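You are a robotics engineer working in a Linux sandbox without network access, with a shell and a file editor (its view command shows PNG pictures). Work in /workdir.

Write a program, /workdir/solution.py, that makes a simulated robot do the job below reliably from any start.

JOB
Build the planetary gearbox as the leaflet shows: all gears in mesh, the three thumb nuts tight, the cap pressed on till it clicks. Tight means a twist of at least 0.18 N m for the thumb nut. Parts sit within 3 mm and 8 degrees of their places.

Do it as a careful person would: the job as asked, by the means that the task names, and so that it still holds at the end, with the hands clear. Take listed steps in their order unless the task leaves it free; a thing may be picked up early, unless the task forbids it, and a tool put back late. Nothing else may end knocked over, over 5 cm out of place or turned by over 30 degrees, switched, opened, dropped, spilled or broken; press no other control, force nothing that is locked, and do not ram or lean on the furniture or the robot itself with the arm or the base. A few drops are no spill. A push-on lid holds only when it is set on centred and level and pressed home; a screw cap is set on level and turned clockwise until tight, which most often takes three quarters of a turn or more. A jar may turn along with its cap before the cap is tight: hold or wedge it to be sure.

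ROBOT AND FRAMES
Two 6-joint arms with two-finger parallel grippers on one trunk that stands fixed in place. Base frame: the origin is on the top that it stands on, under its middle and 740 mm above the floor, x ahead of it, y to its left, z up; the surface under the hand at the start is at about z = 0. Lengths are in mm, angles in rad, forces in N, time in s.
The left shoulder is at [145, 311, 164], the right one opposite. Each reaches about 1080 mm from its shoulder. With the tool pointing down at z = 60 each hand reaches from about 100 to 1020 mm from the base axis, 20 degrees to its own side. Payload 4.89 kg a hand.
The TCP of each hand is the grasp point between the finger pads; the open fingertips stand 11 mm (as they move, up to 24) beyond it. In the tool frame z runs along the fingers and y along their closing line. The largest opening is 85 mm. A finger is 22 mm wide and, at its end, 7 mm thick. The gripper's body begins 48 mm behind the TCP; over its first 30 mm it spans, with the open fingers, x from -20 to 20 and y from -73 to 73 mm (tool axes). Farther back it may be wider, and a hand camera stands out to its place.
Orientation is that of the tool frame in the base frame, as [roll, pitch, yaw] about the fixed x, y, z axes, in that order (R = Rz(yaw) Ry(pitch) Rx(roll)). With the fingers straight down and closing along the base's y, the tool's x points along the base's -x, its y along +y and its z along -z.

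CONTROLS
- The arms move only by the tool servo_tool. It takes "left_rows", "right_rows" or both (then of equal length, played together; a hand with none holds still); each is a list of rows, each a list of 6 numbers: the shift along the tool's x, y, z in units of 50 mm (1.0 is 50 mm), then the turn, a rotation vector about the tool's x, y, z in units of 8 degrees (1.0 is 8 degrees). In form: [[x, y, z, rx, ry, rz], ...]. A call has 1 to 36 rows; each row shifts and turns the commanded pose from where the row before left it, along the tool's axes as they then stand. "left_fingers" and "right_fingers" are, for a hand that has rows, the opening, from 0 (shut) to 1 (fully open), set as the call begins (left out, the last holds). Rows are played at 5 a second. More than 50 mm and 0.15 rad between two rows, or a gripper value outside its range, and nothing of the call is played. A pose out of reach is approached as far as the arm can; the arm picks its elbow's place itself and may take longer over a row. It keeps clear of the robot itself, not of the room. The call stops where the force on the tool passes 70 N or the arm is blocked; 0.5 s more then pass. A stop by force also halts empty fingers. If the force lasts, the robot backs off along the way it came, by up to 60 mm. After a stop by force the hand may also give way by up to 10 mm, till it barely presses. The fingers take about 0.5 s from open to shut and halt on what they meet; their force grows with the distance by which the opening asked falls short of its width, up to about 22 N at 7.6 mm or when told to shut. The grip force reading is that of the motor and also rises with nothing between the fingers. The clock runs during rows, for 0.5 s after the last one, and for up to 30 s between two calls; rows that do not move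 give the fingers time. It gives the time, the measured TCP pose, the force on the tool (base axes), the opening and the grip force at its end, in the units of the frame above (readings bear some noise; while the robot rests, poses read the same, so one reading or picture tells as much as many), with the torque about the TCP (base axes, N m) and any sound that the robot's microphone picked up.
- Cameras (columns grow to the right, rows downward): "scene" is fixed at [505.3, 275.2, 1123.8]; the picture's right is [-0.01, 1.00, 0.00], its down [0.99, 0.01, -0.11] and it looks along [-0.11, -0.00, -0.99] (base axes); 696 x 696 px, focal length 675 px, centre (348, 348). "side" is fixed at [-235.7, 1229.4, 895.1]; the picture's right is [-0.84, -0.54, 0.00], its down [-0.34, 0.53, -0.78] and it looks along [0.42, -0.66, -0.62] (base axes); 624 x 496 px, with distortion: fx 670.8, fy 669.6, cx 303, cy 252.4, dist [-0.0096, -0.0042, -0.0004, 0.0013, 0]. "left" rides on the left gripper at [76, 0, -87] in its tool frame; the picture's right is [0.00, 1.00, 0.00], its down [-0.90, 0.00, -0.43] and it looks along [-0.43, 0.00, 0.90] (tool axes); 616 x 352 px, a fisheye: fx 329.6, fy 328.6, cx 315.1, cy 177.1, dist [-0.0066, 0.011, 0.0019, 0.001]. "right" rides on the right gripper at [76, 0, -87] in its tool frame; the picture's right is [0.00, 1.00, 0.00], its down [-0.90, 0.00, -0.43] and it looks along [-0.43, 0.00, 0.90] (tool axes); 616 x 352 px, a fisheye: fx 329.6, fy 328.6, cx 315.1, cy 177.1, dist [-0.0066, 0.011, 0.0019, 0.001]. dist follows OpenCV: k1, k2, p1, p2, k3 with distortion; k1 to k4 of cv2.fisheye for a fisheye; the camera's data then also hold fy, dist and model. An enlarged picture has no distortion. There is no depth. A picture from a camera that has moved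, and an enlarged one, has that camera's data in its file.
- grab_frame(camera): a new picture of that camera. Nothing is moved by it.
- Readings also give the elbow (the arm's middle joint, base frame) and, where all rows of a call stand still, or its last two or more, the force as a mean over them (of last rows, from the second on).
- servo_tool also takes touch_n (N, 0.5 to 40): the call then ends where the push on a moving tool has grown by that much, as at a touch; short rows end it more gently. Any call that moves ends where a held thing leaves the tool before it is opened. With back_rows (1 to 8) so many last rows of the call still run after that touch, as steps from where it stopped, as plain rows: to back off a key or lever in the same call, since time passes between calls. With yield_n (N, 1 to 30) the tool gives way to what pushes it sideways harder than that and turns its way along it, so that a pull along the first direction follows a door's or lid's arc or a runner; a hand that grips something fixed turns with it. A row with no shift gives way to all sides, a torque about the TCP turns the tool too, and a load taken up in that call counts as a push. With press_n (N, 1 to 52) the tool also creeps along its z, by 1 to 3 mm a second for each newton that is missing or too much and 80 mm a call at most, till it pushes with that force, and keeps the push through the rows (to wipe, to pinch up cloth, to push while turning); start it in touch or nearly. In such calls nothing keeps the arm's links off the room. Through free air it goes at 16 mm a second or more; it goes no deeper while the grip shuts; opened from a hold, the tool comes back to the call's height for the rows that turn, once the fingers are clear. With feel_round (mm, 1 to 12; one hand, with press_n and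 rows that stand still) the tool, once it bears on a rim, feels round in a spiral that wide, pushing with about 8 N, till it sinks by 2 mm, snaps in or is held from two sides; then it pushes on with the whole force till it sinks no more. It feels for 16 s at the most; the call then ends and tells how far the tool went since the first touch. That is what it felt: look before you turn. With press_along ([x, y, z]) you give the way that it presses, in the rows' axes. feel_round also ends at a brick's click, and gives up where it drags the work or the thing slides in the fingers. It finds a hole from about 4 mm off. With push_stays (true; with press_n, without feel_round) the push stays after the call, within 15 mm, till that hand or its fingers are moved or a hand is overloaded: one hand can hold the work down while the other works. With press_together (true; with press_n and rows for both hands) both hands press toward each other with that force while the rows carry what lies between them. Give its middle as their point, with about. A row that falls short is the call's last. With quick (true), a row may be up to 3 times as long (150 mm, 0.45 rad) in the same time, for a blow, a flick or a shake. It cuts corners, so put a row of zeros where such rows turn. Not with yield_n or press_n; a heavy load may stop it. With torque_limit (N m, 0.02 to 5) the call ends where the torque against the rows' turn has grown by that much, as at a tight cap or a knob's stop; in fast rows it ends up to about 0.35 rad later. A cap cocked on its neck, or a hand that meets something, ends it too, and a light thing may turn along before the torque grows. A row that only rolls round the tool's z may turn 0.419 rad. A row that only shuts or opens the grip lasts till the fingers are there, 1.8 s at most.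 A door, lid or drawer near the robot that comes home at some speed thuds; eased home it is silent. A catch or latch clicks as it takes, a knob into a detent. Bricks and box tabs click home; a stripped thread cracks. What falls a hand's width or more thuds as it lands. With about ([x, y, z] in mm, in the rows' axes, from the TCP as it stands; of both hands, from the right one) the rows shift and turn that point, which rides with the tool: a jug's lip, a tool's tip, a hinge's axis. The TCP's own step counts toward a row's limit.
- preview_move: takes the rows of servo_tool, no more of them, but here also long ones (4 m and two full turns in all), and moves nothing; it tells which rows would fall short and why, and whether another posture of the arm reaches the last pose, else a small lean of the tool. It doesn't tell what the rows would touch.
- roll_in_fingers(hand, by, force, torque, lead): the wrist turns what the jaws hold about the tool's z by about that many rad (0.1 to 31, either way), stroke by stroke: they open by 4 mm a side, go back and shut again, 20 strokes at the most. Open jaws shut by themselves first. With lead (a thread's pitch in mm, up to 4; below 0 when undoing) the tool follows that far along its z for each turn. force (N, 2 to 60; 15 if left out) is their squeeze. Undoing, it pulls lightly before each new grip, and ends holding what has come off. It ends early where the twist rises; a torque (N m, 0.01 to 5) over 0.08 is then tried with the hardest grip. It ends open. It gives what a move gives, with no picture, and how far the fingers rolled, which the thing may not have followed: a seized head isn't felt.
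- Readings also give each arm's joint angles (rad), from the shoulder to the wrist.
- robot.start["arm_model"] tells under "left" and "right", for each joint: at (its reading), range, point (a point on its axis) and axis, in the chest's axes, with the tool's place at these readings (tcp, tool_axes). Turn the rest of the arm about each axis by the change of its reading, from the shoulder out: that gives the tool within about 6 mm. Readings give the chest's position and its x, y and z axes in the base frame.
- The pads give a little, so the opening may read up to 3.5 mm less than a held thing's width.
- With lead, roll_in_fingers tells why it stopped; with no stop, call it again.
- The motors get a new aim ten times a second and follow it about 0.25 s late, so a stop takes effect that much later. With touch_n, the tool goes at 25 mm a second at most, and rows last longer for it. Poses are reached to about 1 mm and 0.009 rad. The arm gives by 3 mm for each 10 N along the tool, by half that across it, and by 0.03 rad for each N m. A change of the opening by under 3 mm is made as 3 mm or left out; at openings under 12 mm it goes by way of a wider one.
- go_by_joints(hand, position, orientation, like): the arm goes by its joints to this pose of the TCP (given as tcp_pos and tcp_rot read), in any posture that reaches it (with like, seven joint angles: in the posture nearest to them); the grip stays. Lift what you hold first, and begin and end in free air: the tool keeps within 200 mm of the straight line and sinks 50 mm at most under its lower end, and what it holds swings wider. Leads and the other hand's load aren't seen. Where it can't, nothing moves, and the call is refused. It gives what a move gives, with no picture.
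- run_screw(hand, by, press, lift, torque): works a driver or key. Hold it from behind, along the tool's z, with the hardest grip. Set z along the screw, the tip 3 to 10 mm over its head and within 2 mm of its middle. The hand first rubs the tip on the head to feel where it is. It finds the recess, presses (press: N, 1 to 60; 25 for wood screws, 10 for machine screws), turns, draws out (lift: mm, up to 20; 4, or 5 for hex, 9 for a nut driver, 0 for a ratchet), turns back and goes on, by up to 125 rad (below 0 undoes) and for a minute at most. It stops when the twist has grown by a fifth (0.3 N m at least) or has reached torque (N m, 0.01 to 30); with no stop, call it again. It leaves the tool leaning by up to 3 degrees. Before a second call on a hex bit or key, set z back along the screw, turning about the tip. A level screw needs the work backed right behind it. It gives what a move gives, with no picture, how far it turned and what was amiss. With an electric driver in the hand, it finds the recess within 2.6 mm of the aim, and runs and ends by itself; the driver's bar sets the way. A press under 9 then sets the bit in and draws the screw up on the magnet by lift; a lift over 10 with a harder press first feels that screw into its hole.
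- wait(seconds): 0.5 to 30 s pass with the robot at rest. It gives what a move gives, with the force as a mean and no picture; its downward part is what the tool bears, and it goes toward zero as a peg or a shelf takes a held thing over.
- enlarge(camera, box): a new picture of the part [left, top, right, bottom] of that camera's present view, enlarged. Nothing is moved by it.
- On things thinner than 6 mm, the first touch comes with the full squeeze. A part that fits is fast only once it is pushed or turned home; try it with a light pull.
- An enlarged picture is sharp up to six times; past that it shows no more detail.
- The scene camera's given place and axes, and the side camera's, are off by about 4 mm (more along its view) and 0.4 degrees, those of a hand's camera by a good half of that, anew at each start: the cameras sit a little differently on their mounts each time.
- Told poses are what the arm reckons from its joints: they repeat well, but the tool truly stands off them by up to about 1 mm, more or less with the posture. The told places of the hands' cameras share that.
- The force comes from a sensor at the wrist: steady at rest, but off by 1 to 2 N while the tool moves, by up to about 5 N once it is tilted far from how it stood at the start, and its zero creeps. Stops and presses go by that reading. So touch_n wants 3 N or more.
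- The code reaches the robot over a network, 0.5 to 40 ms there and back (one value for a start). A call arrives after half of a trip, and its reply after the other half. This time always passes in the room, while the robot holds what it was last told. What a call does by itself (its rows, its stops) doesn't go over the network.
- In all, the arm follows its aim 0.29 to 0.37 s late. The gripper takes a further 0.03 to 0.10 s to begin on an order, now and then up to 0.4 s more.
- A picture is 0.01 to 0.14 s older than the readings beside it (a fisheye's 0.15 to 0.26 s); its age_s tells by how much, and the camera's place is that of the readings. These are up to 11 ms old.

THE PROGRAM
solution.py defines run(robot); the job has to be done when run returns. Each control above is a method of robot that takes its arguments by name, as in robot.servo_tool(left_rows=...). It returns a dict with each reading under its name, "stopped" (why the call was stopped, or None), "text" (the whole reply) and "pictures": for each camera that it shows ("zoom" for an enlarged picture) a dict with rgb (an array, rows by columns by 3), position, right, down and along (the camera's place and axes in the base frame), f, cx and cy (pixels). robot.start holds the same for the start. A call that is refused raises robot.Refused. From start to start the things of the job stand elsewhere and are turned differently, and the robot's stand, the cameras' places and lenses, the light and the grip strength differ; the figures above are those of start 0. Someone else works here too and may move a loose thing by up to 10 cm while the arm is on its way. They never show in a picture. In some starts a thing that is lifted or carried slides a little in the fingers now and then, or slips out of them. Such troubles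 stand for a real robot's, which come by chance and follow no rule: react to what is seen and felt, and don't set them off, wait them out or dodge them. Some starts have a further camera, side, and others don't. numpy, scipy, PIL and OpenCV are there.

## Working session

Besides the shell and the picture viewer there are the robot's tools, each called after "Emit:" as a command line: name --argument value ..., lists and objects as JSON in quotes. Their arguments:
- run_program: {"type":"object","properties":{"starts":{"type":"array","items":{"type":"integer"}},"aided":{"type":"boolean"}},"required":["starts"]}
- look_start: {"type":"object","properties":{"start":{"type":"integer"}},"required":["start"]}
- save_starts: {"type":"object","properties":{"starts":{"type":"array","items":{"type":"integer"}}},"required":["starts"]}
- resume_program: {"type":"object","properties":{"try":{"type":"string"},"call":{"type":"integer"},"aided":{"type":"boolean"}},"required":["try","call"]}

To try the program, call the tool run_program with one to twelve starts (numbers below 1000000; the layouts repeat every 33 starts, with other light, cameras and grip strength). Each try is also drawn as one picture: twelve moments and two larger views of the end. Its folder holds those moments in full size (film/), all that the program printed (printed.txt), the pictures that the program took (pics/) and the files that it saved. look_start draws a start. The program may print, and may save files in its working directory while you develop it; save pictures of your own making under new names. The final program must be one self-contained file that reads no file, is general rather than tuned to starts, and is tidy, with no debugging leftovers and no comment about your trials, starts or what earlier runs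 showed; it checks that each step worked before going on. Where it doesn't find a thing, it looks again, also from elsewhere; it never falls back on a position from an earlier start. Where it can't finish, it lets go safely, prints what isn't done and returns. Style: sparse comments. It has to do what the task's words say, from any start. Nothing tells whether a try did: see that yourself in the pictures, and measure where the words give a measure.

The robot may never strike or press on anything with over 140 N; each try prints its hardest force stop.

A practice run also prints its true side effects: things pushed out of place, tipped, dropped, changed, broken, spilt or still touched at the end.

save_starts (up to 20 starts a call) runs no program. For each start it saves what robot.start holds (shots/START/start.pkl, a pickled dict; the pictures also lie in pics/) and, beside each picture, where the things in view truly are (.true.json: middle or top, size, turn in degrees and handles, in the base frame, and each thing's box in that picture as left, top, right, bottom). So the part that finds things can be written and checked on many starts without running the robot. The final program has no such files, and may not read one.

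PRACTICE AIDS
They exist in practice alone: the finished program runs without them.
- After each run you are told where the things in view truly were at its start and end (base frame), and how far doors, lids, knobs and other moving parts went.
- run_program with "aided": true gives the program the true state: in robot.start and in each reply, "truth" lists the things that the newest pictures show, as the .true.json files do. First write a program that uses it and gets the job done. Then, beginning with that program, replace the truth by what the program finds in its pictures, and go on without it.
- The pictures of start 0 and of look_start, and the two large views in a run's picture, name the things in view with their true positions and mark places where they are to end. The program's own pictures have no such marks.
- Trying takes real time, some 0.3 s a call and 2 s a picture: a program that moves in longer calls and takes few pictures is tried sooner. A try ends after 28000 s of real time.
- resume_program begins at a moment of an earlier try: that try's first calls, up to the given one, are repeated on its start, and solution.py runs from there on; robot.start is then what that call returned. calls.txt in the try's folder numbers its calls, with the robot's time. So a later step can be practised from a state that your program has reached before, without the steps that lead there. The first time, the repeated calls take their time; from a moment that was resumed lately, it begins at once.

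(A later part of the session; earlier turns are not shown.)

```bash
cd /workdir && cat src/a_geo.py src/b_shape.py src/c_parts.py
```

```text
"""Builds the two-stage planetary gearbox. Lengths are in mm, angles in rad."""
import functools
import itertools
from typing import NamedTuple

import cv2
import numpy as np
from scipy import ndimage
from scipy.optimize import least_squares
from scipy.spatial.transform import Rotation

cv2.setNumThreads(1)
DEG = np.pi / 180
UP = np.array([0.0, 0.0, 1.0])


# ---------------------------------------------------------------- frames

def unit(v):
    v = np.asarray(v, float)
    return v / (np.linalg.norm(v, axis=-1, keepdims=True) + 1e-12)


def wrap(angle, period=2 * np.pi):
    return (angle + period / 2) % period - period / 2


def polar(r, angle, z=0.0):
    return np.stack(np.broadcast_arrays(r * np.cos(angle), r * np.sin(angle), z), -1).astype(float)


def turn(rotvec):
    return cv2.Rodrigues(np.asarray(rotvec, float))[0]


def rotvec(R):
    return Rotation.from_matrix(R[:3, :3]).as_rotvec()


def frame(p=(0, 0, 0), R=np.eye(3)):
    T = np.eye(4)
    T[:3, :3], T[:3, 3] = R, p
    return T


def upright(p=(0, 0, 0), yaw=0.0):
    return frame(p, turn(UP * yaw))


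def downward(p=(0, 0, 0), yaw=0.0):
    """Tool pose with the fingers straight down and the hand camera on the side of yaw."""
    return frame(p, turn(UP * yaw) @ np.diag([1.0, -1.0, -1.0]))


def inverse(T):
    return frame(-T[:3, :3].T @ T[:3, 3], T[:3, :3].T)


def apply(T, P):
    return np.asarray(P, float) @ T[:3, :3].T + T[:3, 3]


def shifted(T, by):
    return frame(T[:3, 3] + by, T[:3, :3])


def at_height(T, z):
    return shifted(T, UP * (z - T[2, 3]))


def turned_about(T, point, vec):
    R = turn(vec)
    return frame(point + R @ (T[:3, 3] - point), R @ T[:3, :3])


def yaw_of(T):
    return np.arctan2(T[1, 0], T[0, 0])


def tilt_of(T):
    return np.arccos(np.clip(T[2, 2], -1, 1))


def heading(v):
    return np.arctan2(v[1], v[0])


def flat_gap(a, b):
    return float(np.hypot(a[0] - b[0], a[1] - b[1]))


# ---------------------------------------------------------------- shapes of the parts

class Shape:
    """Edges of a part, with height maps of its top and underside to tell which edges are hidden."""
    CELL = 0.2

    def __init__(self, radius, height, fold, spacing):
        self.radius, self.height, self.fold, self.spacing = radius, height, fold, spacing
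        self.size, self.half = np.hypot(radius, height / 3), int(radius / self.CELL) + 4
        n = 2 * self.half + 1
        self.top, self.under = np.full((n, n), -99, 'f4'), np.full((n, n), 999, 'f4')
        self.points, self.tangents, self.walls, self.marks = np.zeros((0, 3)), np.zeros((0, 3)), [], []

    def grid(self):
        axis = (np.arange(2 * self.half + 1, dtype='f4') - self.half) * self.CELL
        return np.meshgrid(axis, axis, indexing='ij', sparse=True)

    def solid(self, inside, low, high):
        self.top = np.where(inside, np.maximum(self.top, high), self.top).astype('f4')
        self.under = np.where(inside, np.minimum(self.under, low), self.under).astype('f4')

    def edge(self, points, tangents):
        self.points = np.vstack([self.points, points])
        self.tangents = np.vstack([self.tangents, np.broadcast_to(tangents, np.shape(points))])

    def between(self, a, b):
        a, b = np.asarray(a, float), np.asarray(b, float)
        n = max(1, round(np.linalg.norm(b - a) / self.spacing))
        return a + (np.arange(n)[:, None] + 0.5) / n * (b - a)

    def line(self, a, b):
        self.edge(self.between(a, b), unit(np.subtract(b, a)))

    def circle(self, r, z, at=(0, 0, 0)):
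        n = 6 * max(2, round(r / self.spacing))
        angles = np.arange(n) * 2 * np.pi / n
        self.edge(polar(r, angles, z) + at, polar(1, angles + np.pi / 2))

    def mark(self, colour, r, z, at=(0, 0, 0)):
        self.marks.append((colour, polar(r, np.arange(24) * 15 * DEG, z) + at))
        return self

    def lathe(self, profile, at=(0, 0, 0)):
        """Body of revolution; the profile (r, z) runs from the outer foot up and inward."""
        x, y = self.grid()
        r = np.hypot(x - at[0], y - at[1])
        radii, heights = np.array(profile, float)[::-1].T
        self.solid((r >= radii[0]) & (r <= radii[-1]), heights.min(),
                   np.interp(r, radii + 1e-6 * np.arange(len(radii)), heights))
        for radius, z in profile:
            if radius > 0:
                self.circle(radius, z, at)
        for (r0, z0), (r1, z1) in zip(profile, profile[1:]):
            if r0 == r1 and z1 > z0:
                self.walls.append((np.asarray(at, float), r0, z0, z1))

    def prism(self, corners, low, high):
        corners = np.asarray(corners)[:, :2]
        mask = np.zeros(self.top.shape, 'u1')
        cv2.fillPoly(mask, [np.round((corners[:, ::-1] / self.CELL + self.half) * 16).astype('i4')], 1, shift=4)
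        self.solid(mask > 0, low, high)
        for z in (low, high):
            for a, b in zip(corners, np.roll(corners, -1, 0)):
                self.line([*a, z], [*b, z])

    def teeth(self, count, phase, flank, low, high, roof):
        """Teeth with roof-shaped ends; the flank lists (radius, half width) from the inside out."""
        x, y = self.grid()
        r, off = np.hypot(x, y), wrap(np.arctan2(y, x) - phase, 2 * np.pi / count)
        along, across = r * np.cos(off), abs(r * np.sin(off))
        radii, widths = np.array(flank).T
        width = np.interp(along, radii, widths, left=-1, right=-1)
        drop = roof * across / np.maximum(width, 0.1)
        self.solid(across <= width, low + drop, high - drop)
        for k in range(count):
            T = upright(yaw=phase + k * 2 * np.pi / count)
            self.line(*apply(T, [(radii[0], 0, high), (radii[-1], 0, high)]))
            for side, z in itertools.product((-1, 1), (low + roof, high - roof)):
                for (r0, w0), (r1, w1) in zip(flank, flank[1:]):
                    self.line(*apply(T, [(r0, side * w0, z), (r1, side * w1, z)]))

    def inside(self, P, slack=0.0):
        i, j = (np.clip(np.rint(P[..., k] / self.CELL).astype(int) + self.half, 0, 2 * self.half) for k in (0, 1))
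        return (P[..., 2] < self.top[i, j] - slack) & (P[..., 2] > self.under[i, j] + slack)

    def finish(self):
        side = np.cross(self.tangents, UP) * 0.45
        real = ~(self.inside(self.points + side, -0.05) & self.inside(self.points - side, -0.05))
        self.points, self.tangents = self.points[real], self.tangents[real]
        return self

    def hides(self, P, eye):
        rays, bound = unit(eye - P), np.hypot(self.radius, self.height / 2)
        to_middle = UP * self.height / 2 - P
        nearest = (to_middle * rays).sum(1)
        near = (np.linalg.norm(to_middle - nearest[:, None] * rays, axis=1) < bound) & (nearest > -bound)
        hidden = np.zeros(len(P), bool)
        if near.any():
            starts, rays = (P + rays * (nearest - bound).clip(0)[:, None])[near].astype('f4'), rays[near].astype('f4')
            reach = min(2 * bound, ((self.height - starts[:, 2]) / rays[:, 2].clip(0.01)).max())
            steps = np.r_[0.8:6:0.6, 6:max(reach, 0) + 7:1.5].astype('f4')
            hidden[near] = self.inside(starts[:, None] + rays[:, None] * steps[:, None], 0.15).any(1)
        return hidden

    def cloud(self):
        return self.points[np.unique(np.round(self.points / 4), axis=0, return_index=True)[1]]

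    def edges(self, eye):
        """Points and tangents of the edges that are seen from eye, in the part's own frame."""
        points, tangents = [self.points], [self.tangents]
        for at, r, low, high in self.walls:
            gap = flat_gap(eye, at)
            if gap > r + 0.15 * abs(eye[2]):
                for side in (-1, 1):
                    foot = at + polar(r, heading(eye - at) + side * np.arccos(r / gap))
                    points.append(self.between(foot + UP * low, foot + UP * high))
                    tangents.append(np.broadcast_to(UP, points[-1].shape))
        points, tangents = np.vstack(points), np.vstack(tangents)
        side = unit(np.cross(tangents, eye - points)) * 0.3
        seen = ~(self.hides(points + side, eye) & self.hides(points - side, eye))
        return points[seen], tangents[seen]



POSTS = np.radians([90, 210, 330])
PINS = np.radians([30, 150, 270])
FLANK = [(11.8, 1.88), (14, 2.04), (15.5, 1.62), (17.2, 0.76)]


def base_shape():
    s = Shape(70, 109, 3, 2.5)
    s.lathe([(55, 35.5), (55, 45.8), (48, 45.8), (48, 43.4), (15.15, 43.4), (14.15, 42.4), (14.15, 38.4), (7.95, 38.4)])
    for at in polar(60, POSTS):
        s.lathe([(8.9, 10), (8.9, 45.8), (2.9, 45.8), (2.9, 107.3), (2, 108.4), (0, 108.4)], at)
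    return s.finish().mark('dull', 51.5, 45.8)


def board_shape():
    s = Shape(107, 12, 4, 4)
    s.prism(polar(106, np.radians([45, 135, 225, 315])), 0, 12)
    return s.finish()


def bearing_shape():
    s = Shape(14, 8, 0, 1.5)
    s.lathe([(14, 0.3), (14, 7.8), (6.1, 7.8)])
    s.finish()
    s.circle(11.7, 8)
    s.circle(8.2, 8)
    return s.mark('red', 10, 8)


def carrier_shape(plate, geared):
    s = Shape(38, plate + 21.2, 3, 2)
    top = plate + 5
    s.lathe([(16, plate), (16, top), (6, top), (6, top + 13.65), (4.6, top + 15.1), (0, top + 15.1)])
    for angle in PINS:
        s.prism(apply(upright(yaw=angle), [(5, -8, 0), (30, -8, 0), (30, 8, 0), (5, 8, 0)]), plate, top)
        s.lathe([(8, plate), (8, top), (4, top), (4, top + 14.8), (2.82, top + 16.2), (0, top + 16.2)], polar(30, angle))
    if geared:
        s.teeth(12, 0, FLANK, 0, 10, 2.1)
        s.lathe([(11.5, 0), (11.5, plate), (0, plate)])
    else:
        s.lathe([(6, 1.45), (6, plate), (0, plate)])
        s.circle(4.6, 0)
    return s.finish().mark('green' if geared else 'red', 12, top)


def ring_shape():
    s = Shape(69, 23.6, 3, 3)
    s.lathe([(55, 0), (55, 23.6), (48, 23.6)])
    for at in polar(60, POSTS):
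        s.lathe([(8.45, 0), (8.45, 23.6), (3.3, 23.6)], at)
    s.teeth(36, 0, [(42.8, 0.65), (48, 3.3)], 3.5, 17.5, 2.8)
    return s.finish().mark('blue', 51.5, 23.6)


def planet_shape():
    s = Shape(17.5, 18, 12, 1.5)
    s.teeth(12, 0, FLANK, 0, 10, 2.1)
    s.lathe([(11.9, 0), (11.9, 9.5), (8, 9.5), (8, 17.5), (7.57, 18), (4.26, 18)])
    return s.finish().mark('yellow', 9.5, 9.5)


def sun_shape():
    s = Shape(17.5, 56, 6, 1.5)
    s.teeth(12, 0, FLANK, 0, 10, 2.1)
    s.lathe([(11.3, 0), (11.3, 17), (5.8, 17), (5.8, 36.2), (0, 36.2)])
    s.prism(polar(5.7, np.arange(6) * 60 * DEG), 36.2, 46.6)
    s.lathe([(3.63, 46.6), (3.63, 55), (2.6, 56), (0, 56)])
    return s.finish().mark('orange', 8.5, 17)


def lid_shape():
    s = Shape(69, 15, 3, 2.5)
    s.lathe([(55, 0), (55, 5), (19, 5), (19, 15), (15.1, 15), (14.15, 14), (14.15, 10), (7.4, 10)])
    for at in polar(60, POSTS):
        s.lathe([(8.85, 0), (8.85, 5), (3.4, 5)], at)
    return s.finish().mark('dull', 17, 15)


def nut_shape():
    s = Shape(13.1, 17, 8, 1.2)
    angles = np.arange(64) * np.pi / 32
    s.prism(polar(12.25 + 0.8 * np.cos(8 * angles), angles), 7, 17)
    s.lathe([(7.2, 0), (7.2, 7), (0, 7)])
    s.finish()
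    s.circle(4.5, 17)
    s.circle(3.3, 17)
    return s.mark('grey', 8.5, 17)


def crank_shape():
    s = Shape(44, 32, 1, 1.5)
    s.lathe([(11, 0), (11, 12), (0, 12)])
    s.prism([(8, -6.9), (42.6, -6.9), (42.6, 6.9), (8, 6.9)], 0, 6.6)
    s.lathe([(7, 6.6), (7, 29.7), (5, 32), (0, 32)], (36, 0, 0))
    s.finish()
    for a, b in itertools.pairwise(polar(5.95, np.arange(7) * 60 * DEG, 12)):
        s.line(a, b)
    return s.mark('grey', 8.5, 12).mark('red', 3, 30, (36, 0, 0))


def cap_shape():
    s = Shape(9, 12, 0, 1.2)
    s.lathe([(9, 0), (9, 10), (7, 12), (0, 12)])
    return s.finish().mark('white', 4.5, 12)


def holder_shape():
    s = Shape(19.5, 31, 0, 2)
    s.lathe([(19.5, 0), (19.5, 31), (7, 31)])
    return s.finish().mark('dull', 13, 31)


SHAPES = {'base': base_shape(), 'bearing': bearing_shape(), 'output carrier': carrier_shape(25.5, False),
          'middle carrier': carrier_shape(18.8, True), 'ring': ring_shape(), 'planet': planet_shape(),
          'sun': sun_shape(), 'lid': lid_shape(), 'nut': nut_shape(), 'crank': crank_shape(), 'cap': cap_shape(),
          'holder': holder_shape()}
BOARD = board_shape()
```

```bash
cd /workdir && cat src/d_view.py src/e_reach.py
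```

```text
# ---------------------------------------------------------------- pictures and pose fitting

OPPONENT = np.array([[0.45, 0.45, 0.45], [0.9, -0.9, 0.0], [0.5, 0.5, -1.0]], 'f4')


class View:
    """A pinhole picture with its camera's place and axes (rows: right, down, along)."""

    def __init__(self, picture, eye=None, axes=None):
        self.rgb = np.ascontiguousarray(picture['rgb'])
        self.eye = np.asarray(picture['position'] if eye is None else eye, float)
        self.axes = unit([picture[k] for k in ('right', 'down', 'along')]) if axes is None else axes
        self.f = picture['f']
        self.middle = np.array([picture['cx'], picture['cy']], float)
        self.screens, self.others, self.tool, self.wood = [], [], None, None

    def past(self, things, *meant):
        """From now on, the things other than those meant may hide what is looked for."""
        self.others = [thing for thing in things if thing not in meant and self.covers(thing.cloud, -20).any()]
        return self

    def smooth(self):
        return cv2.GaussianBlur(cv2.transform(self.rgb.astype('f4'), OPPONENT), (0, 0), 0.9)

    def grain(self):
        return grain_of(cv2.GaussianBlur(self.smooth, (0, 0), 0.8))

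    def hues(self):
        r, g, b = np.moveaxis(np.log(cv2.GaussianBlur(self.rgb.astype('f4'), (0, 0), 0.8) + 8), 2, 0)
        return np.dstack([r - g, g - b, g])

    def wood_hue(self):
        spots = np.mgrid[100:560:10, -600:600:10, 0:1].reshape(3, -1).T
        hues = sample(self.hues, self.project(spots[self.shows(spots)])[None])[0]
        return np.median(hues[hues[:, 1] >= np.percentile(hues[:, 1], 85) - 0.22], 0)

    def colours(self):
        """Masks of the colours, judged against the wood of the bench."""
        u, v, light = np.moveaxis(self.hues - self.wood, 2, 0)
        masks = {'yellow': (v > 0.4) & (u < 0.15) & (u > -0.35), 'orange': (v > 0.3) & (u > 0.22) & (v > 0.7 * u),
                 'green': (u < -0.45) & (v > -0.25), 'blue': (v < -0.62) & (u < 0),
                 'red': (u - 0.55 * v > 0.2) & (v < 0.7 * u)}
        plain = ~np.logical_or.reduce(list(masks.values()))
        dull = plain & ((v < -0.2) | (light < -0.8))
        grey = (dull | plain & (v + 0.25 * light < -0.24)) & (light < -0.15)
        return {**masks, 'dull': dull, 'grey': grey, 'white': dull & (light > -0.3), 'wood': plain & ~dull}

    def share(self, colour, P):
        """How many of the points in view have this colour."""
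        P = P[self.shows(P)]
        return float(self.mask_at(self.colours[colour], P).mean()) if len(P) else 0.0

    def mask_at(self, mask, P):
        u, v = np.moveaxis(self.project(P).clip(0, np.array(mask.shape[::-1]) - 1).astype(int), -1, 0)
        return mask[v, u]

    def project(self, P):
        d = (np.asarray(P, float) - self.eye) @ self.axes.T
        return self.middle + self.f * d[..., :2] / np.maximum(d[..., 2:], 1.0)

    def on_plane(self, uv, z):
        d = (np.asarray(uv, float) - self.middle) / self.f @ self.axes[:2] + self.axes[2]
        return self.eye + d * (z - self.eye[2]) / d[..., 2:]

    def scale(self, P):
        return self.f / max((P - self.eye) @ self.axes[2], 1.0)

    def covers(self, P, border=4):
        uv = self.project(P)
        return ((uv > border) & (uv < np.array(self.rgb.shape[1::-1]) - border)).all(-1)

    def shows(self, P):
        seen = self.covers(P)
        for screen in self.screens + [thing.hides for thing in self.others]:
            seen[seen] = ~screen(P[seen], self.eye)
        return seen

    def edges(self, shape, T):
        P, along = shape.edges(apply(inverse(T), self.eye))
        seen = self.shows(apply(T, P))
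        return P[seen], along[seen]

    def trace(self, T, P, along):
        uv = self.project(apply(T, P))
        return uv, unit(self.project(apply(T, P + 0.05 * along)) - uv)[:, ::-1] * [1, -1]

    def snap(self, uv, normal, reach):
        """Offset along each normal to the likeliest edge in the picture, and that edge's contrast."""
        steps = np.arange(-np.ceil(reach) - 1.5, np.ceil(reach) + 1.6, 0.5)
        line = uv[:, None] + steps[:, None] * normal[:, None]
        beside = (normal[:, ::-1] * [1, -1])[:, None]
        colour = sum(sample(self.smooth, line + k * beside) for k in (-1.5, 0, 1.5)) / 3
        slope = np.linalg.norm(colour[:, 2:] - colour[:, :-2], axis=2)
        a, b, c, steps = slope[:, :-2], slope[:, 1:-1], slope[:, 2:], steps[2:-2]
        merit = np.where((b > a) & (b >= c), np.sqrt(b) * np.exp(-0.7 * (steps / reach) ** 2), 0)
        pick = np.arange(len(uv)), merit.argmax(1)
        a, b, c = a[pick], b[pick], c[pick]
        offset = steps[pick[1]] + np.clip(0.25 * (a - c) / (a - 2 * b + c - 1e-6), -0.5, 0.5)
        return offset, np.where(merit[pick] > 0, b, 0)


def sample(image, uv):
    uv = (uv - 0.5).astype('f4')
    return cv2.remap(image, uv[..., 0], uv[..., 1], cv2.INTER_LINEAR, borderMode=cv2.BORDER_REPLICATE)


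def fit(shape, view, T, spread, axes=np.eye(3), reaches=(1.6, 1.0, 0.6, 0.4, 0.3), prior=None, pivot=(0, 0, 0)):
    """Moves a pose until the shape's edges lie on the picture's; gives it and the share of edges that do.

    spread tells how far the pose may be from prior: mm along the axes, then degrees about them.
    """
    prior = T if prior is None else prior
    spread = np.asarray(spread, float) * [1, 1, 1, DEG, DEG, DEG]
    for step, reach in enumerate(reaches):
        if step in (0, len(reaches) - 2):
            P, along = view.edges(shape, T)
        if len(P) < 12:
            return T, 0.0
        centre = apply(T, pivot)
        scale = view.scale(centre)
        pixels = max(reach * scale, 1.2 + 2.5 * reach)
        uv, normal = view.trace(T, P, along)
        offset, contrast = view.snap(uv, normal, pixels)
        strength = contrast ** 2 / (contrast ** 2 + 6)
        weight = strength / (1 + (2.5 * offset / pixels) ** 2) * 60 / len(P) / max(0.1 * scale, 0.5) ** 2
        world = apply(T, P)
        slant = ((uv - view.middle) * normal).sum(1, keepdims=True) / view.f
        pull = (normal @ view.axes[:2] - slant * view.axes[2]) * view.f / ((world - view.eye) @ view.axes[2:].T)
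        J = np.hstack([pull @ axes, np.cross(world - centre, pull) @ axes]) * spread
        away = np.r_[(centre - apply(prior, pivot)) @ axes, rotvec(T[:3, :3] @ prior[:3, :3].T) @ axes]
        away = np.divide(away, spread, out=np.zeros(6), where=spread > 0)
        change = spread * np.linalg.solve(J.T @ (J * weight[:, None]) + np.eye(6), J.T @ (weight * offset) - away)
        T = shifted(turned_about(T, centre, axes @ change[3:]), axes @ change[:3])
    return T, agreement(view, *view.trace(T, P, along), max(0.3 * scale, 1.0))


def agreement(view, uv, normal, slack):
    """From 0 for chance to 1 where a clear edge runs the right way through every point."""
    spots = uv[:, None] + np.linspace(-slack, slack, 3)[:, None] * normal[:, None]
    return float((sample(view.grain, spots).mean(1) * doubled(normal)).sum(1).mean())


def doubled(normal):
    return np.stack([normal[:, 0] ** 2 - normal[:, 1] ** 2, 2 * normal[:, 0] * normal[:, 1]], 1)


def grain_of(image):
    """The direction of the edges at each pixel, as a vector of twice the angle that fades with contrast."""
    gx, gy = (cv2.Sobel(image, cv2.CV_32F, *d, scale=1 / 4) for d in ((1, 0), (0, 1)))
    xx, yy, xy = (gx * gx).sum(2), (gy * gy).sum(2), (gx * gy).sum(2)
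    return np.dstack([xx - yy, 2 * xy]) / (xx + yy + 1.5 * np.median(xx + yy) + 2)[..., None]


def search(shape, view, poses, span, coloured=True, pixels_per_mm=None, taken=()):
    """Slides each pose level by up to span; gives the best match of each, best first, as (score, pose)."""
    scale = view.scale(poses[0][:3, 3])
    shrink = min(1.0, (pixels_per_mm or 6.5 / np.sqrt(shape.radius)) / scale)

    def small(image):
        return cv2.resize(image.astype('f4'), None, fx=shrink, fy=shrink, interpolation=cv2.INTER_AREA)
    marks = shape.marks if coloured else []
    layers = np.dstack([grain_of(small(view.smooth)), *(small(view.colours[colour]) for colour, _ in marks)])
    slide, half = int(span * scale * shrink) + 1, int(np.hypot(shape.radius, shape.height) * scale * shrink * 1.2)
    layers, found = cv2.GaussianBlur(layers, (0, 0), 0.6), []
    for T in poses:
        P, along = view.edges(shape, T)
        centre = apply(T, UP * shape.height / 2)
        corner = np.floor(view.project(centre) * shrink).astype(int) - half
        template = np.zeros((2 * half + 1, 2 * half + 1, layers.shape[2]), 'f4')

        def stamp(uv, layer, values):
            u, v = (np.floor(uv * shrink).astype(int) - corner).clip(0, 2 * half).T
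            np.add.at(template[..., layer], (v, u), values)
        uv, normal = view.trace(T, P, along)
        stamp(uv, slice(2), doubled(normal) / max(len(P), 20))
        for k, (_, spots) in enumerate(marks):
            stamp(view.project(apply(T, spots)), 2 + k, 0.3 / len(spots) / len(marks))
        window = cv2.warpAffine(layers, np.c_[np.eye(2), slide - corner], (2 * (half + slide) + 1,) * 2)
        response = cv2.matchTemplate(window, template, cv2.TM_CCORR)
        for point in taken:
            spot = (view.project(point) - view.project(centre)) * shrink + slide
            cv2.circle(response, np.rint(spot).astype(int), 4, -1, cv2.FILLED)
        _, score, _, at = cv2.minMaxLoc(response)
        moved = view.on_plane(view.project(centre) + (np.array(at) - slide) / shrink, centre[2])
        found.append((score, shifted(T, moved - centre)))
    return sorted(found, key=lambda result: -result[0])


def nearby_turns(shape, most):
    """Turns of a part about its axis, close enough together for a search."""
    count = int(min(most, np.pi / (shape.fold or 99)) * 3 * np.sqrt(shape.radius) + 0.5)
    return [upright(yaw=k / 3 / np.sqrt(shape.radius)) for k in range(-count, count + 1)]


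def match(shape, view, poses, span):
    """The pose near one of those given that fits best, and its score."""
    spin = 4 * bool(shape.fold or tilt_of(poses[0]) > 0.3)
    found = search(shape, view, [T @ turned for T in poses for turned in nearby_turns(shape, 0.4)], span)
    return max((fit(shape, view, T, (3, 3, 5, 3, 3, spin), reaches=(2, 1.6, 1, 0.6, 0.4, 0.3)) for _, T in found[:4]),
               key=lambda result: result[1])


# ---------------------------------------------------------------- where the arms can go

def tip_length(opening):
    return float(np.interp(opening, [0, 20, 40, 55, 70, 85], [23.7, 23.9, 22.4, 20.1, 16.4, 10.9]))


def hand_boxes(opening):
    """The gripper and its camera as boxes (low corner, high corner) in the tool frame; fingers first."""
    a, t = opening / 2, tip_length(opening)
    finger = [((-11, a, t - 38), (11, a + 7, t)), ((-7.5, a, t - 44), (7.5, a + 14, t - 6.5)),
              ((-13.5, a, t - 60), (13.5, a + 35, t - 44)), ((-19, 0.8 * a, t - 75), (19, 0.7 * a + 47, t - 58))]
    mirrored = [((x0, -y1, z0), (x1, -y0, z1)) for (x0, y0, z0), (x1, y1, z1) in finger]
    knuckle = 64 + 0.22 * a
    return np.array([*finger, *mirrored, ((-20, -knuckle, -90), (20, knuckle, t - 73)),
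                     ((-55, -25, -125), (0, 25, -83)), ((0, -25, -125), (98, 25, -83))], float)


def box_gap(poses, boxes, balls):
    """For each tool pose, the least distance of the boxes from the balls (x, y, z, radius)."""
    if not balls.size:
        return np.full(len(poses), 1e3)
    local = ((balls[..., :3] - poses[:, None, :3, 3]) @ poses[:, :3, :3]).astype('f4')
    least = np.inf
    for low, high in boxes.astype('f4'):
        x, y, z = np.moveaxis(np.maximum(low - local, local - high), -1, 0)
        outside = np.sqrt(x.clip(0) ** 2 + y.clip(0) ** 2 + z.clip(0) ** 2)
        least = np.minimum(least, outside + np.maximum(np.maximum(x, y), z).clip(None, 0))
    return (least - balls[..., 3]).min(1)


def ball_gap(a, b):
    if not b.size:
        return np.full(len(a), 1e3)
    p, q = a[..., :3], b[..., :3]
    square = (p * p).sum(-1)[..., None] + (q * q).sum(-1)[..., None, :] - 2 * p @ np.swapaxes(q, -1, -2)
    return (np.sqrt(square.clip(0)) - a[..., 3:] - b[..., None, :, 3]).min((1, 2))


def capsule(a, b, radius, count):
    a, b = np.broadcast_arrays(np.asarray(a, float), b)
    centres = np.linspace(a, b, count, axis=-2)
    return np.concatenate([centres, np.full((*centres.shape[:-1], 1), radius)], -1)


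MAST = np.vstack([capsule((0, 0, 0), (0, 0, 25), 56, 2), capsule((0, 0, 94), (-80, 0, 94), 28, 4),
                  capsule((-30, 0, 100), (-115, 0, 840), 25, 24), capsule((-120, -40, 850), (-120, 40, 850), 70, 2)])


class Posture:
    """The arm's links, as balls, for a batch of tool poses."""

    def __init__(self, foot, poses):
        side = -np.sign(foot[1])
        tool_x, tool_z, tcp = poses[:, :3, 0], poses[:, :3, 2], poses[:, :3, 3]
        wrist = tcp - 242 * tool_z
        offset = (wrist - foot).T
        self.heading = heading(offset) - side * np.arcsin(134 / np.hypot(*offset[:2]).clip(134))
        ahead, left = polar(1, self.heading), polar(1, self.heading + np.pi / 2)
        axis = unit(np.cross(tool_z, left))
        inward, hip, knee = side * left, foot + 164 * UP, wrist - 100 * axis
        out, rise = ((knee - hip) * ahead).sum(1), knee[:, 2] - hip[2]
        span = np.hypot(out, rise)
        lean = np.arctan2(out, rise) - np.arccos(((425 ** 2 - 392 ** 2 + span ** 2) / (850 * span)).clip(-1, 1))
        elbow = hip + 425 * (ahead * np.sin(lean)[:, None] + UP * np.cos(lean)[:, None])
        self.roll = np.arctan2((np.cross(axis, tool_x) * tool_z).sum(1), -(axis * tool_x).sum(1))
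        self.joint_room = np.minimum.reduce([812 - span, span - 122, (172 * DEG - abs(self.roll)) * 200,
                                             (0.97 - abs((tool_z * left).sum(1))) * 300, np.hypot(*offset[:2]) - 190,
                                             (130 * DEG - abs(self.heading)) * 200])
        self.upper = np.concatenate([
            capsule(foot + 0 * ahead, foot + 30 * UP, 76, 2), capsule(foot + 70 * UP + 0 * ahead, hip + 18 * UP, 73, 4),
            capsule(hip + 50 * inward, hip + 148 * inward, 72, 4),
            capsule(hip + 138 * inward, elbow + 138 * inward, 57, 11)], 1)
        self.middle = np.concatenate([
            capsule(elbow + 7 * inward, elbow + 158 * inward, 68, 5),
            capsule(elbow + 7 * inward, knee - 127 * inward, 42, 10)], 1)
        self.lower = np.concatenate([
            capsule(knee - 148 * inward, knee, 44, 6), capsule(knee - 20 * axis, wrist, 44, 5),
            capsule(wrist - 20 * tool_z, tcp - 115 * tool_z, 41, 6)], 1)
        self.balls = np.concatenate([self.upper, self.middle, self.lower], 1)
        self.hand = capsule(tcp - 20 * tool_z, tcp - 90 * tool_z + 25 * tool_x, 80, 2)
        self.poses = poses

    def own_gap(self, boxes):
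        return np.minimum(ball_gap(self.lower, self.upper) - 20, box_gap(self.poses, boxes, self.upper) - 7)

    def gap(self, boxes, balls):
        return np.minimum(ball_gap(self.balls[:, 6:], balls), box_gap(self.poses, boxes, balls))
```

```bash
cd /workdir && cat src/f_arm.py src/g_bench.py
```

```text
# ---------------------------------------------------------------- one arm

class Trouble(Exception):
    """A step did not work as planned."""


class NoWay(Trouble):
    """A move was given up before it began."""


class BadHold(Trouble):
    """The load has to be put down and taken anew."""


def eased(count):
    t = np.arange(1, count + 1) / count
    return t - 0.6 * np.sin(2 * np.pi * t) / (2 * np.pi)


def straight(a, b, step=28.0, pace=eased):
    shift, spin = b[:3, 3] - a[:3, 3], rotvec(b[:3, :3] @ a[:3, :3].T)
    count = int(max(np.linalg.norm(shift) / step, np.linalg.norm(spin) / 0.09)) + 1
    return [frame(a[:3, 3] + t * shift, turn(t * spin) @ a[:3, :3]) for t in pace(count)]


def even(count):
    return np.arange(1, count + 1) / count


def lean_of(T):
    """The shortest turn that takes a downward tool to the slant of T."""
    axis = np.cross(-UP, T[:3, 2])
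    return unit(axis) * np.arctan2(np.linalg.norm(axis), -T[2, 2])


class Arm:
    def __init__(self, robot, name):
        self.robot, self.name, self.sounds = robot, name, ''
        self.foot = np.array(robot.start['arm_model'][name]['point'][0]) * [1, 1, 0]
        self.side = np.sign(self.foot[1])
        self.read(robot.start)
        self.goal, self.agreed, self.opening = self.pose, 3, 85.0
        self.lens = robot.start['pictures'][name]
        self.camera_place = apply(inverse(self.pose), self.lens['position'])
        self.camera_axes = View(self.lens).axes @ self.pose[:3, :3]
        self.mount, self.calibrated, self.wood = np.zeros(6), False, None
        self.load, self.hold, self.gripped = None, np.eye(4), 0.0

    def read(self, reply):
        def get(key):
            return reply[f'{self.name}_{key}']
        self.pose = frame(get('tcp_pos'), Rotation.from_euler('xyz', get('tcp_rot')).as_matrix())
        self.width, self.force, self.torque = get('width'), np.array(get('force')), np.array(get('ft_torque'))
        self.text = reply['text']
        self.sounds += ''.join(line for line in self.text.splitlines() if line.startswith('heard'))
        self.stopped = reply['stopped'] or ('out of reach' if 'as far as the arm can' in self.text else None)

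    def posture(self, poses=None):
        return Posture(self.foot, np.reshape(self.pose if poses is None else poses, (-1, 4, 4)))

    def lost_load(self):
        return self.load is not None and self.width < 2

    def boxes(self):
        """The room that the hand and its load take, in the tool frame."""
        boxes = hand_boxes(max(self.opening, self.width))
        if self.load:
            cloud = apply(self.hold, self.load.shape.cloud)
            boxes = np.vstack([boxes, [[cloud.min(0), cloud.max(0)]]])
        return boxes

    def rows(self, path):
        steps = [inverse(a) @ b for a, b in itertools.pairwise([self.goal, *path])]
        return {f'{self.name}_rows': [np.r_[s[:3, 3] / 50, rotvec(s) / (8 * DEG)].tolist() for s in steps]}

    def can_follow(self, path):
        reply = self.robot.preview_move(**self.rows(path[::-1][::len(path) // 36 + 1][::-1]))
        return 'fall short' not in reply['text']

    def play(self, path, opening=None, rest=0, **options):
        """Follows the poses; tells whether it got to the end."""
        path = [*path, *[path[-1]] * rest]
        if opening is not None:
            self.opening = opening
            options[f'{self.name}_fingers'] = opening / 85
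        for first in range(0, len(path), 36):
            part = path[first:first + 36]
            self.read(self.robot.servo_tool(**self.rows(part), **options))
            log('  play', self.name, len(part), options, self.pose[:3, 3], 'err', self.pose[:3, 3] - part[-1][:3, 3], 'F', self.force, 'w', self.width, self.stopped or '', extra(self.text))  # dev
            if self.stopped:
                self.goal = self.pose if 'now the measured' in self.text else self.nearest_on([self.goal, *part])
                break
            self.goal = part[-1]
        self.follow_reading()
        return not self.stopped

    def nearest_on(self, path):
        poses = [T for a, b in itertools.pairwise(path) for T in straight(a, b, 0.25, even)]
        return min(poses, key=lambda T: np.linalg.norm((T - self.pose) * [40, 40, 40, 1]))

    def follow_reading(self):
        """Rows count from the commanded pose, which is not told: estimate it from the readings."""
        shift, spin = self.pose[:3, 3] - self.goal[:3, 3], rotvec(self.pose[:3, :3] @ self.goal[:3, :3].T)
        if np.linalg.norm(self.force) < 4:
            astray = np.linalg.norm(shift) > 3 or np.linalg.norm(spin) > 1.5 * DEG
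            self.agreed = 1 if astray else min(self.agreed + 1, 8)
            self.goal = frame(self.goal[:3, 3] + shift / self.agreed, turn(spin / self.agreed) @ self.goal[:3, :3])
        if self.load:
            self.load.pose = self.pose @ self.hold

    def move(self, target, step=28.0, **options):
        return self.play(straight(self.goal, target, step, even if step < 10 else eased), **options)

    def press(self, path, force):
        """Follows the poses while the tool creeps along its axis so as to push with this force."""
        done = self.play(path, press_n=force)
        ahead = self.pose[:3, 2]
        self.goal, self.agreed = shifted(self.goal, ahead * ((self.pose - self.goal)[:3, 3] @ ahead + 0.3 * force)), 1
        return done

    def roll(self, **options):
        self.read(self.robot.roll_in_fingers(hand=self.name, **options))
        self.goal, self.agreed = self.pose, 1

    def sweep(self, a, b):
        """A straight move on which the last joint turns evenly, and so never crosses its end."""
        leans = lean_of(a), lean_of(b)
        yaws = np.array([yaw_of(turn(-lean) @ T[:3, :3]) for lean, T in zip(leans, (a, b))])
        rolls = wrap(yaws - np.pi - self.posture([a, b]).heading)
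        count = int(np.linalg.norm(b[:3, 3] - a[:3, 3]) / 30) + 1
        while True:
            t = np.r_[0, eased(count)]
            places = a[:3, 3] + np.outer(t, b[:3, 3] - a[:3, 3])
            slants = [frame(p, turn(leans[0] + k * (leans[1] - leans[0]))) for p, k in zip(places, t)]
            yaws = np.pi + self.posture(slants @ downward()).heading + rolls[0] + t * (rolls[1] - rolls[0])
            path = np.array([T @ downward(yaw=yaw) for T, yaw in zip(slants, yaws)])
            fastest = np.linalg.norm(np.diff(path[:, :3, :3], axis=0), axis=(1, 2)).max() / np.sqrt(2)
            if fastest < 0.145 or count > 150:
                return list(path[1:])
            count = int(count * fastest / 0.14) + 1

    def look(self, point, radius):
        """An enlarged picture of what lies within radius of the point."""
        ray = self.camera_axes @ (apply(inverse(self.pose), point) - self.camera_place)
        off_axis = np.arctan2(np.hypot(*ray[:2]), ray[2])
        half = self.lens['f'] * np.arctan(radius / np.linalg.norm(ray))
        middle = [self.lens['cx'], self.lens['cy']] + self.lens['f'] * off_axis * unit(ray[:2])
        return self.picture(middle, half, 5.5 * ray[2])

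    def look_round(self):
        return self.picture([self.lens['cx'], self.lens['cy'] - 110], 270)

    def picture(self, middle, half, longest_focus=np.inf):
        picture = enlarged(self.robot, self.name, middle, half)
        if picture['f'] > longest_focus:
            k = longest_focus / picture['f']
            picture = {**picture, **{key: k * picture[key] for key in ('f', 'cx', 'cy')},
                       'rgb': cv2.resize(picture['rgb'], None, fx=k, fy=k, interpolation=cv2.INTER_AREA)}
        tool = frame(self.pose[:3, 3], turn(rotvec(View(picture).axes.T @ self.camera_axes)))
        view = View(picture, *self.camera_at(tool, self.mount))
        view.screens.append(functools.partial(boxes_hide, hand_boxes(self.width)[:-1], inverse(tool)))
        self.wood = view.wood_hue() if self.wood is None else self.wood
        view.tool, view.wood = tool, self.wood
        return view

    def camera_at(self, tool, mount):
        return apply(tool, self.camera_place + mount[:3]), self.camera_axes @ turn(mount[3:] * DEG) @ tool[:3, :3].T


def enlarged(robot, camera, middle, half):
    rows, columns = robot.start['pictures'][camera]['rgb'].shape[:2]
    half = np.clip(half + max(6 - middle[1], middle[1] + 6 - rows, 0) * 1.3, 10, columns / 2 - 1)
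    u, v = np.clip(middle, [half + 1, 6], [columns - half - 1, rows - 6])
    tall = min(0.8 * half, v - 1, rows - v - 1)
    box = [float(side) for side in (u - half, v - tall, u + half, v + tall)]
    return robot.enlarge(camera=camera, box=box)['pictures']['zoom']


def boxes_hide(boxes, to_tool, P, eye):
    P, eye = apply(to_tool, P), apply(to_tool, eye)
    ray = (P - eye)[:, None]
    with np.errstate(divide='ignore', invalid='ignore'):
        a, b = (boxes[:, 0] - 0.8 - eye) / ray, (boxes[:, 1] + 0.8 - eye) / ray
    enter, leave = np.minimum(a, b).max(2), np.maximum(a, b).min(2)
    return ((enter < leave) & (enter > 0) & (enter < 1)).any(1)


# ---------------------------------------------------------------- finding things on the bench

# colour, least and greatest area, and the things that may look so from afar
PATCHES = [('blue', 5000, 32000, ['ring']), ('yellow', 400, 2400, ['planet']), ('orange', 350, 2200, ['sun']),
           ('green', 900, 4500, ['middle carrier']), ('red', 700, 4500, ['output carrier']),
           ('dull', 5000, 22000, ['base', 'lid']), ('red', 100, 900, ['bearing', 'crank']),
           ('grey', 900, 5000, ['lid', 'holder']), ('grey', 300, 1300, ['nut', 'bearing']),
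           ('white', 140, 650, ['cap'])]
# how a fallen part comes to rest: its tilt, and the side toward which it has tipped, in degrees
LYING = {'output carrier': [(55, 90), (105, 90)], 'middle carrier': [(68, 90), (52, 75), (52, 105)],
         'planet': [(90, 15), (137, 15), (180, 0)], 'sun': [(105, 15), (105, 45)], 'bearing': [(90, 0)],
         'nut': [(55, 22.5), (90, 22.5), (180, 0)], 'crank': [(91, 84), (91, 276)], 'cap': [(90, 0), (180, 0)]}


def outlines(mask, mode=cv2.RETR_EXTERNAL):
    return [c[:, 0] for c in cv2.findContours(mask.astype('u1'), mode, cv2.CHAIN_APPROX_NONE)[0] if len(c) > 7]


def patches(view):
    """Places on the bench that may show a part, as (point, radius, colour, names)."""
    for colour, least, most, names in PATCHES:
        height = 0.5 * min(SHAPES[names[0]].height, 80)
        for outline in outlines(view.colours[colour]):
            rim = view.on_plane(outline + 0.5 + 0.5 * unit(outline - outline.mean(0)), height)
            (x, y), radius = cv2.minEnclosingCircle(rim[:, :2].astype('f4'))
            point, area = np.array([x, y, height]), cv2.contourArea(rim[:, :2].astype('f4'))
            compact = radius ** 2 < (2.3 if 'carrier' in names[0] else 1.3) * area
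            if not (least < area < most and compact and view.shows(rim).all()):
                continue
            around = point + polar(radius + 10, np.arange(36) * 10 * DEG)
            if -110 < x < 800 and unit(view.eye - point)[2] > 0.62 and view.share('wood', around) > 0.45:
                yield point, radius, colour, names


def least_score(name):
    return 0.55 if name in ('bearing', 'nut', 'cap', 'holder') else 0.45


def resting_poses(shape, point, tilt, side):
    """A part on the bench at the point, tipped toward one of its sides, in every heading."""
    tipped = frame(R=turn(polar(tilt * DEG, (side + 90) * DEG)))
    P = apply(tipped, shape.points)
    tipped = shifted(tipped, -np.r_[P.mean(0)[:2], P[:, 2].min() * bool(tilt)])
    period = 2 * np.pi / (1 if tilt % 180 else shape.fold or np.inf)
    yaws = np.linspace(0, period, int(period * np.sqrt(shape.radius) * 2.2) + 1, endpoint=False)
    return [upright((*point[:2], 0), yaw) @ tipped for yaw in yaws]


def coloured(shape, view, T):
    return min(view.share(colour, apply(T, spots)) for colour, spots in shape.marks) > 0.3


def recognise(name, view, point, span, may_lie=False):
    """The best pose of a part on the bench near the point, as (score, pose); the score is 0 where none fits."""
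    shape, results = SHAPES[name], []
    for tilt, side in [(0, 0), *LYING.get(name, []) * may_lie]:
        for _, T in search(shape, view, resting_poses(shape, point, tilt, side), span)[:2]:
            _, T = search(shape, view, [T], 4)[0]
            T, score = fit(shape, view, T, (4, 4, 0.1, 3, 3, 5) if tilt else (4, 4, 0.1, 0, 0, 5 * bool(shape.fold)))
            results.append((score * coloured(shape, view, T) - 0.07 * bool(tilt), T))
    return max(results, key=lambda result: result[0])


def recognise_anyhow(name, view, point, span, things):
    """The best pose of a part near the point that may lie on other things in any way, as (score, pose)."""
    shape, twins = SHAPES[name], [thing.middle for thing in things if thing.name == name]
    middle, poses, results = UP * shape.height / 2, [], [(0.0, frame(point))]
    for tilt in np.arange(0, 0.9 if shape.radius > 60 else np.pi, 0.195):
        for side, spin in itertools.product(2 * np.pi * even(int(31 * np.sin(tilt)) + 1),
                                            np.arange(0, 2 * np.pi / (shape.fold or 99), 0.2)):
            poses.append(frame(point, turn(polar(tilt, side))) @ upright(-middle, spin))
    matches = search(shape, view, poses, span, pixels_per_mm=17 / shape.size, taken=twins)
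    for _, T in matches[:150]:
        ray, centre = unit(point - view.eye), apply(T, middle)
        T = turned_about(T, centre, np.cross(ray, unit(centre - view.eye)))
        for reaches in (shape.size * np.array([0.15, 0.12, 0.1, 0.08]), (1.6, 1, 0.6, 0.4, 0.3)):
            T, score = fit(shape, view, T, (8, 8, 30, 12, 12, 12), view.axes.T, reaches, pivot=middle)
        if all(np.linalg.norm(apply(T, middle) - twin) > shape.height * 0.7 for twin in twins):
            results.append((score * coloured(shape, view, T), T))
    return max(results, key=lambda result: result[0])


class Thing:
    def __init__(self, name, pose):
        self.name, self.shape, self.size, self.pose = name, SHAPES[name], SHAPES[name].size, pose
        self.seat, self.fast = np.eye(4) if name == 'base' else None, False

    @property
    def fitted(self):
        return self.seat is not None

    @property
    def place(self):
        return self.pose[:3, 3]

    @property
    def middle(self):
        return apply(self.pose, UP * self.shape.height / 2)

    @property
    def cloud(self):
        return apply(self.pose, self.shape.cloud)

    def hides(self, P, eye):
        return self.shape.hides(apply(inverse(self.pose), P), apply(inverse(self.pose), eye))

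    def explains(self, view, point, colour):
        if colour not in ('dull', 'grey', 'white', *dict(self.shape.marks)):
            return False
        hull = cv2.convexHull(view.project(self.cloud).astype('f4'))
        return cv2.pointPolygonTest(hull, view.project(point).tolist(), True) > -4 * view.scale(point)


class FixedCamera:
    def __init__(self, robot, name):
        self.robot, self.name, self.whole = robot, name, View(robot.start['pictures'][name])
        self.wood, self.offset = self.whole.wood_hue(), np.zeros(3)

    def align(self, things):
        """Corrects the camera's place by a thing that a hand camera has found."""
        for thing in things:
            score, pose = recognise(thing.name, self.look(thing.middle, thing.size + 55), thing.middle, 45)
            if score > least_score(thing.name):
                self.offset = thing.place - pose[:3, 3]
                return

    def look(self, point, radius):
        return self.picture(self.whole.project(point - self.offset), radius * self.whole.scale(point))

    def look_round(self):
        return self.look(np.array([300.0, 0, 0]), 950)

    def picture(self, middle, half):
        view = View(enlarged(self.robot, self.name, middle, half))
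        view.wood, view.eye = self.wood, view.eye + self.offset
        return view


class Clutter:
    """The room that stands and racks may fill: whatever no picture has seen through."""
    CELL = 14.0
    CORNER = np.array([-80.0, -1120.0, 0.0])

    def __init__(self):
        self.filled = np.zeros((68, 161, 30), bool)
        self.filled[20:, :, :21] = True
        self.field = None

    def remove(self, free):
        cells = np.argwhere(self.filled)
        self.filled[tuple(cells[free(self.CORNER + self.CELL * cells)].T)] = False
        self.field = None

    def carve(self, view):
        other = cv2.morphologyEx((~view.colours['wood']).astype('u1'), cv2.MORPH_OPEN, np.ones((2, 2)))
        other = cv2.dilate(other, cv2.getStructuringElement(cv2.MORPH_ELLIPSE, (int(view.f / 38) | 1,) * 2))
        cv2.fillPoly(other, [rim for rim in outlines(other == 0) if cv2.contourArea(rim) < 0.012 * other.size], 1)
        self.remove(lambda P: view.covers(P) & (view.mask_at(other, P) == 0))

    def forget(self, thing):
        self.remove(lambda P: np.hypot(*(P - thing.place).T[:2]) < thing.shape.radius + 14)

    def gap(self, P):
        if self.field is None:
            solid = self.filled.copy()
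            solid[..., 0] = ndimage.binary_opening(solid[..., 0], np.ones((2, 2)))
            for level in range(1, solid.shape[2]):
                solid[..., level] &= ndimage.maximum_filter(solid[..., level - 1], 3)
            self.field = self.CELL * np.where(solid, 1 - ndimage.distance_transform_edt(solid),
                                              ndimage.distance_transform_edt(~solid))
        cells = np.moveaxis((P - self.CORNER) / self.CELL, -1, 0)
        return ndimage.map_coordinates(self.field, cells, order=1, mode='nearest')
```

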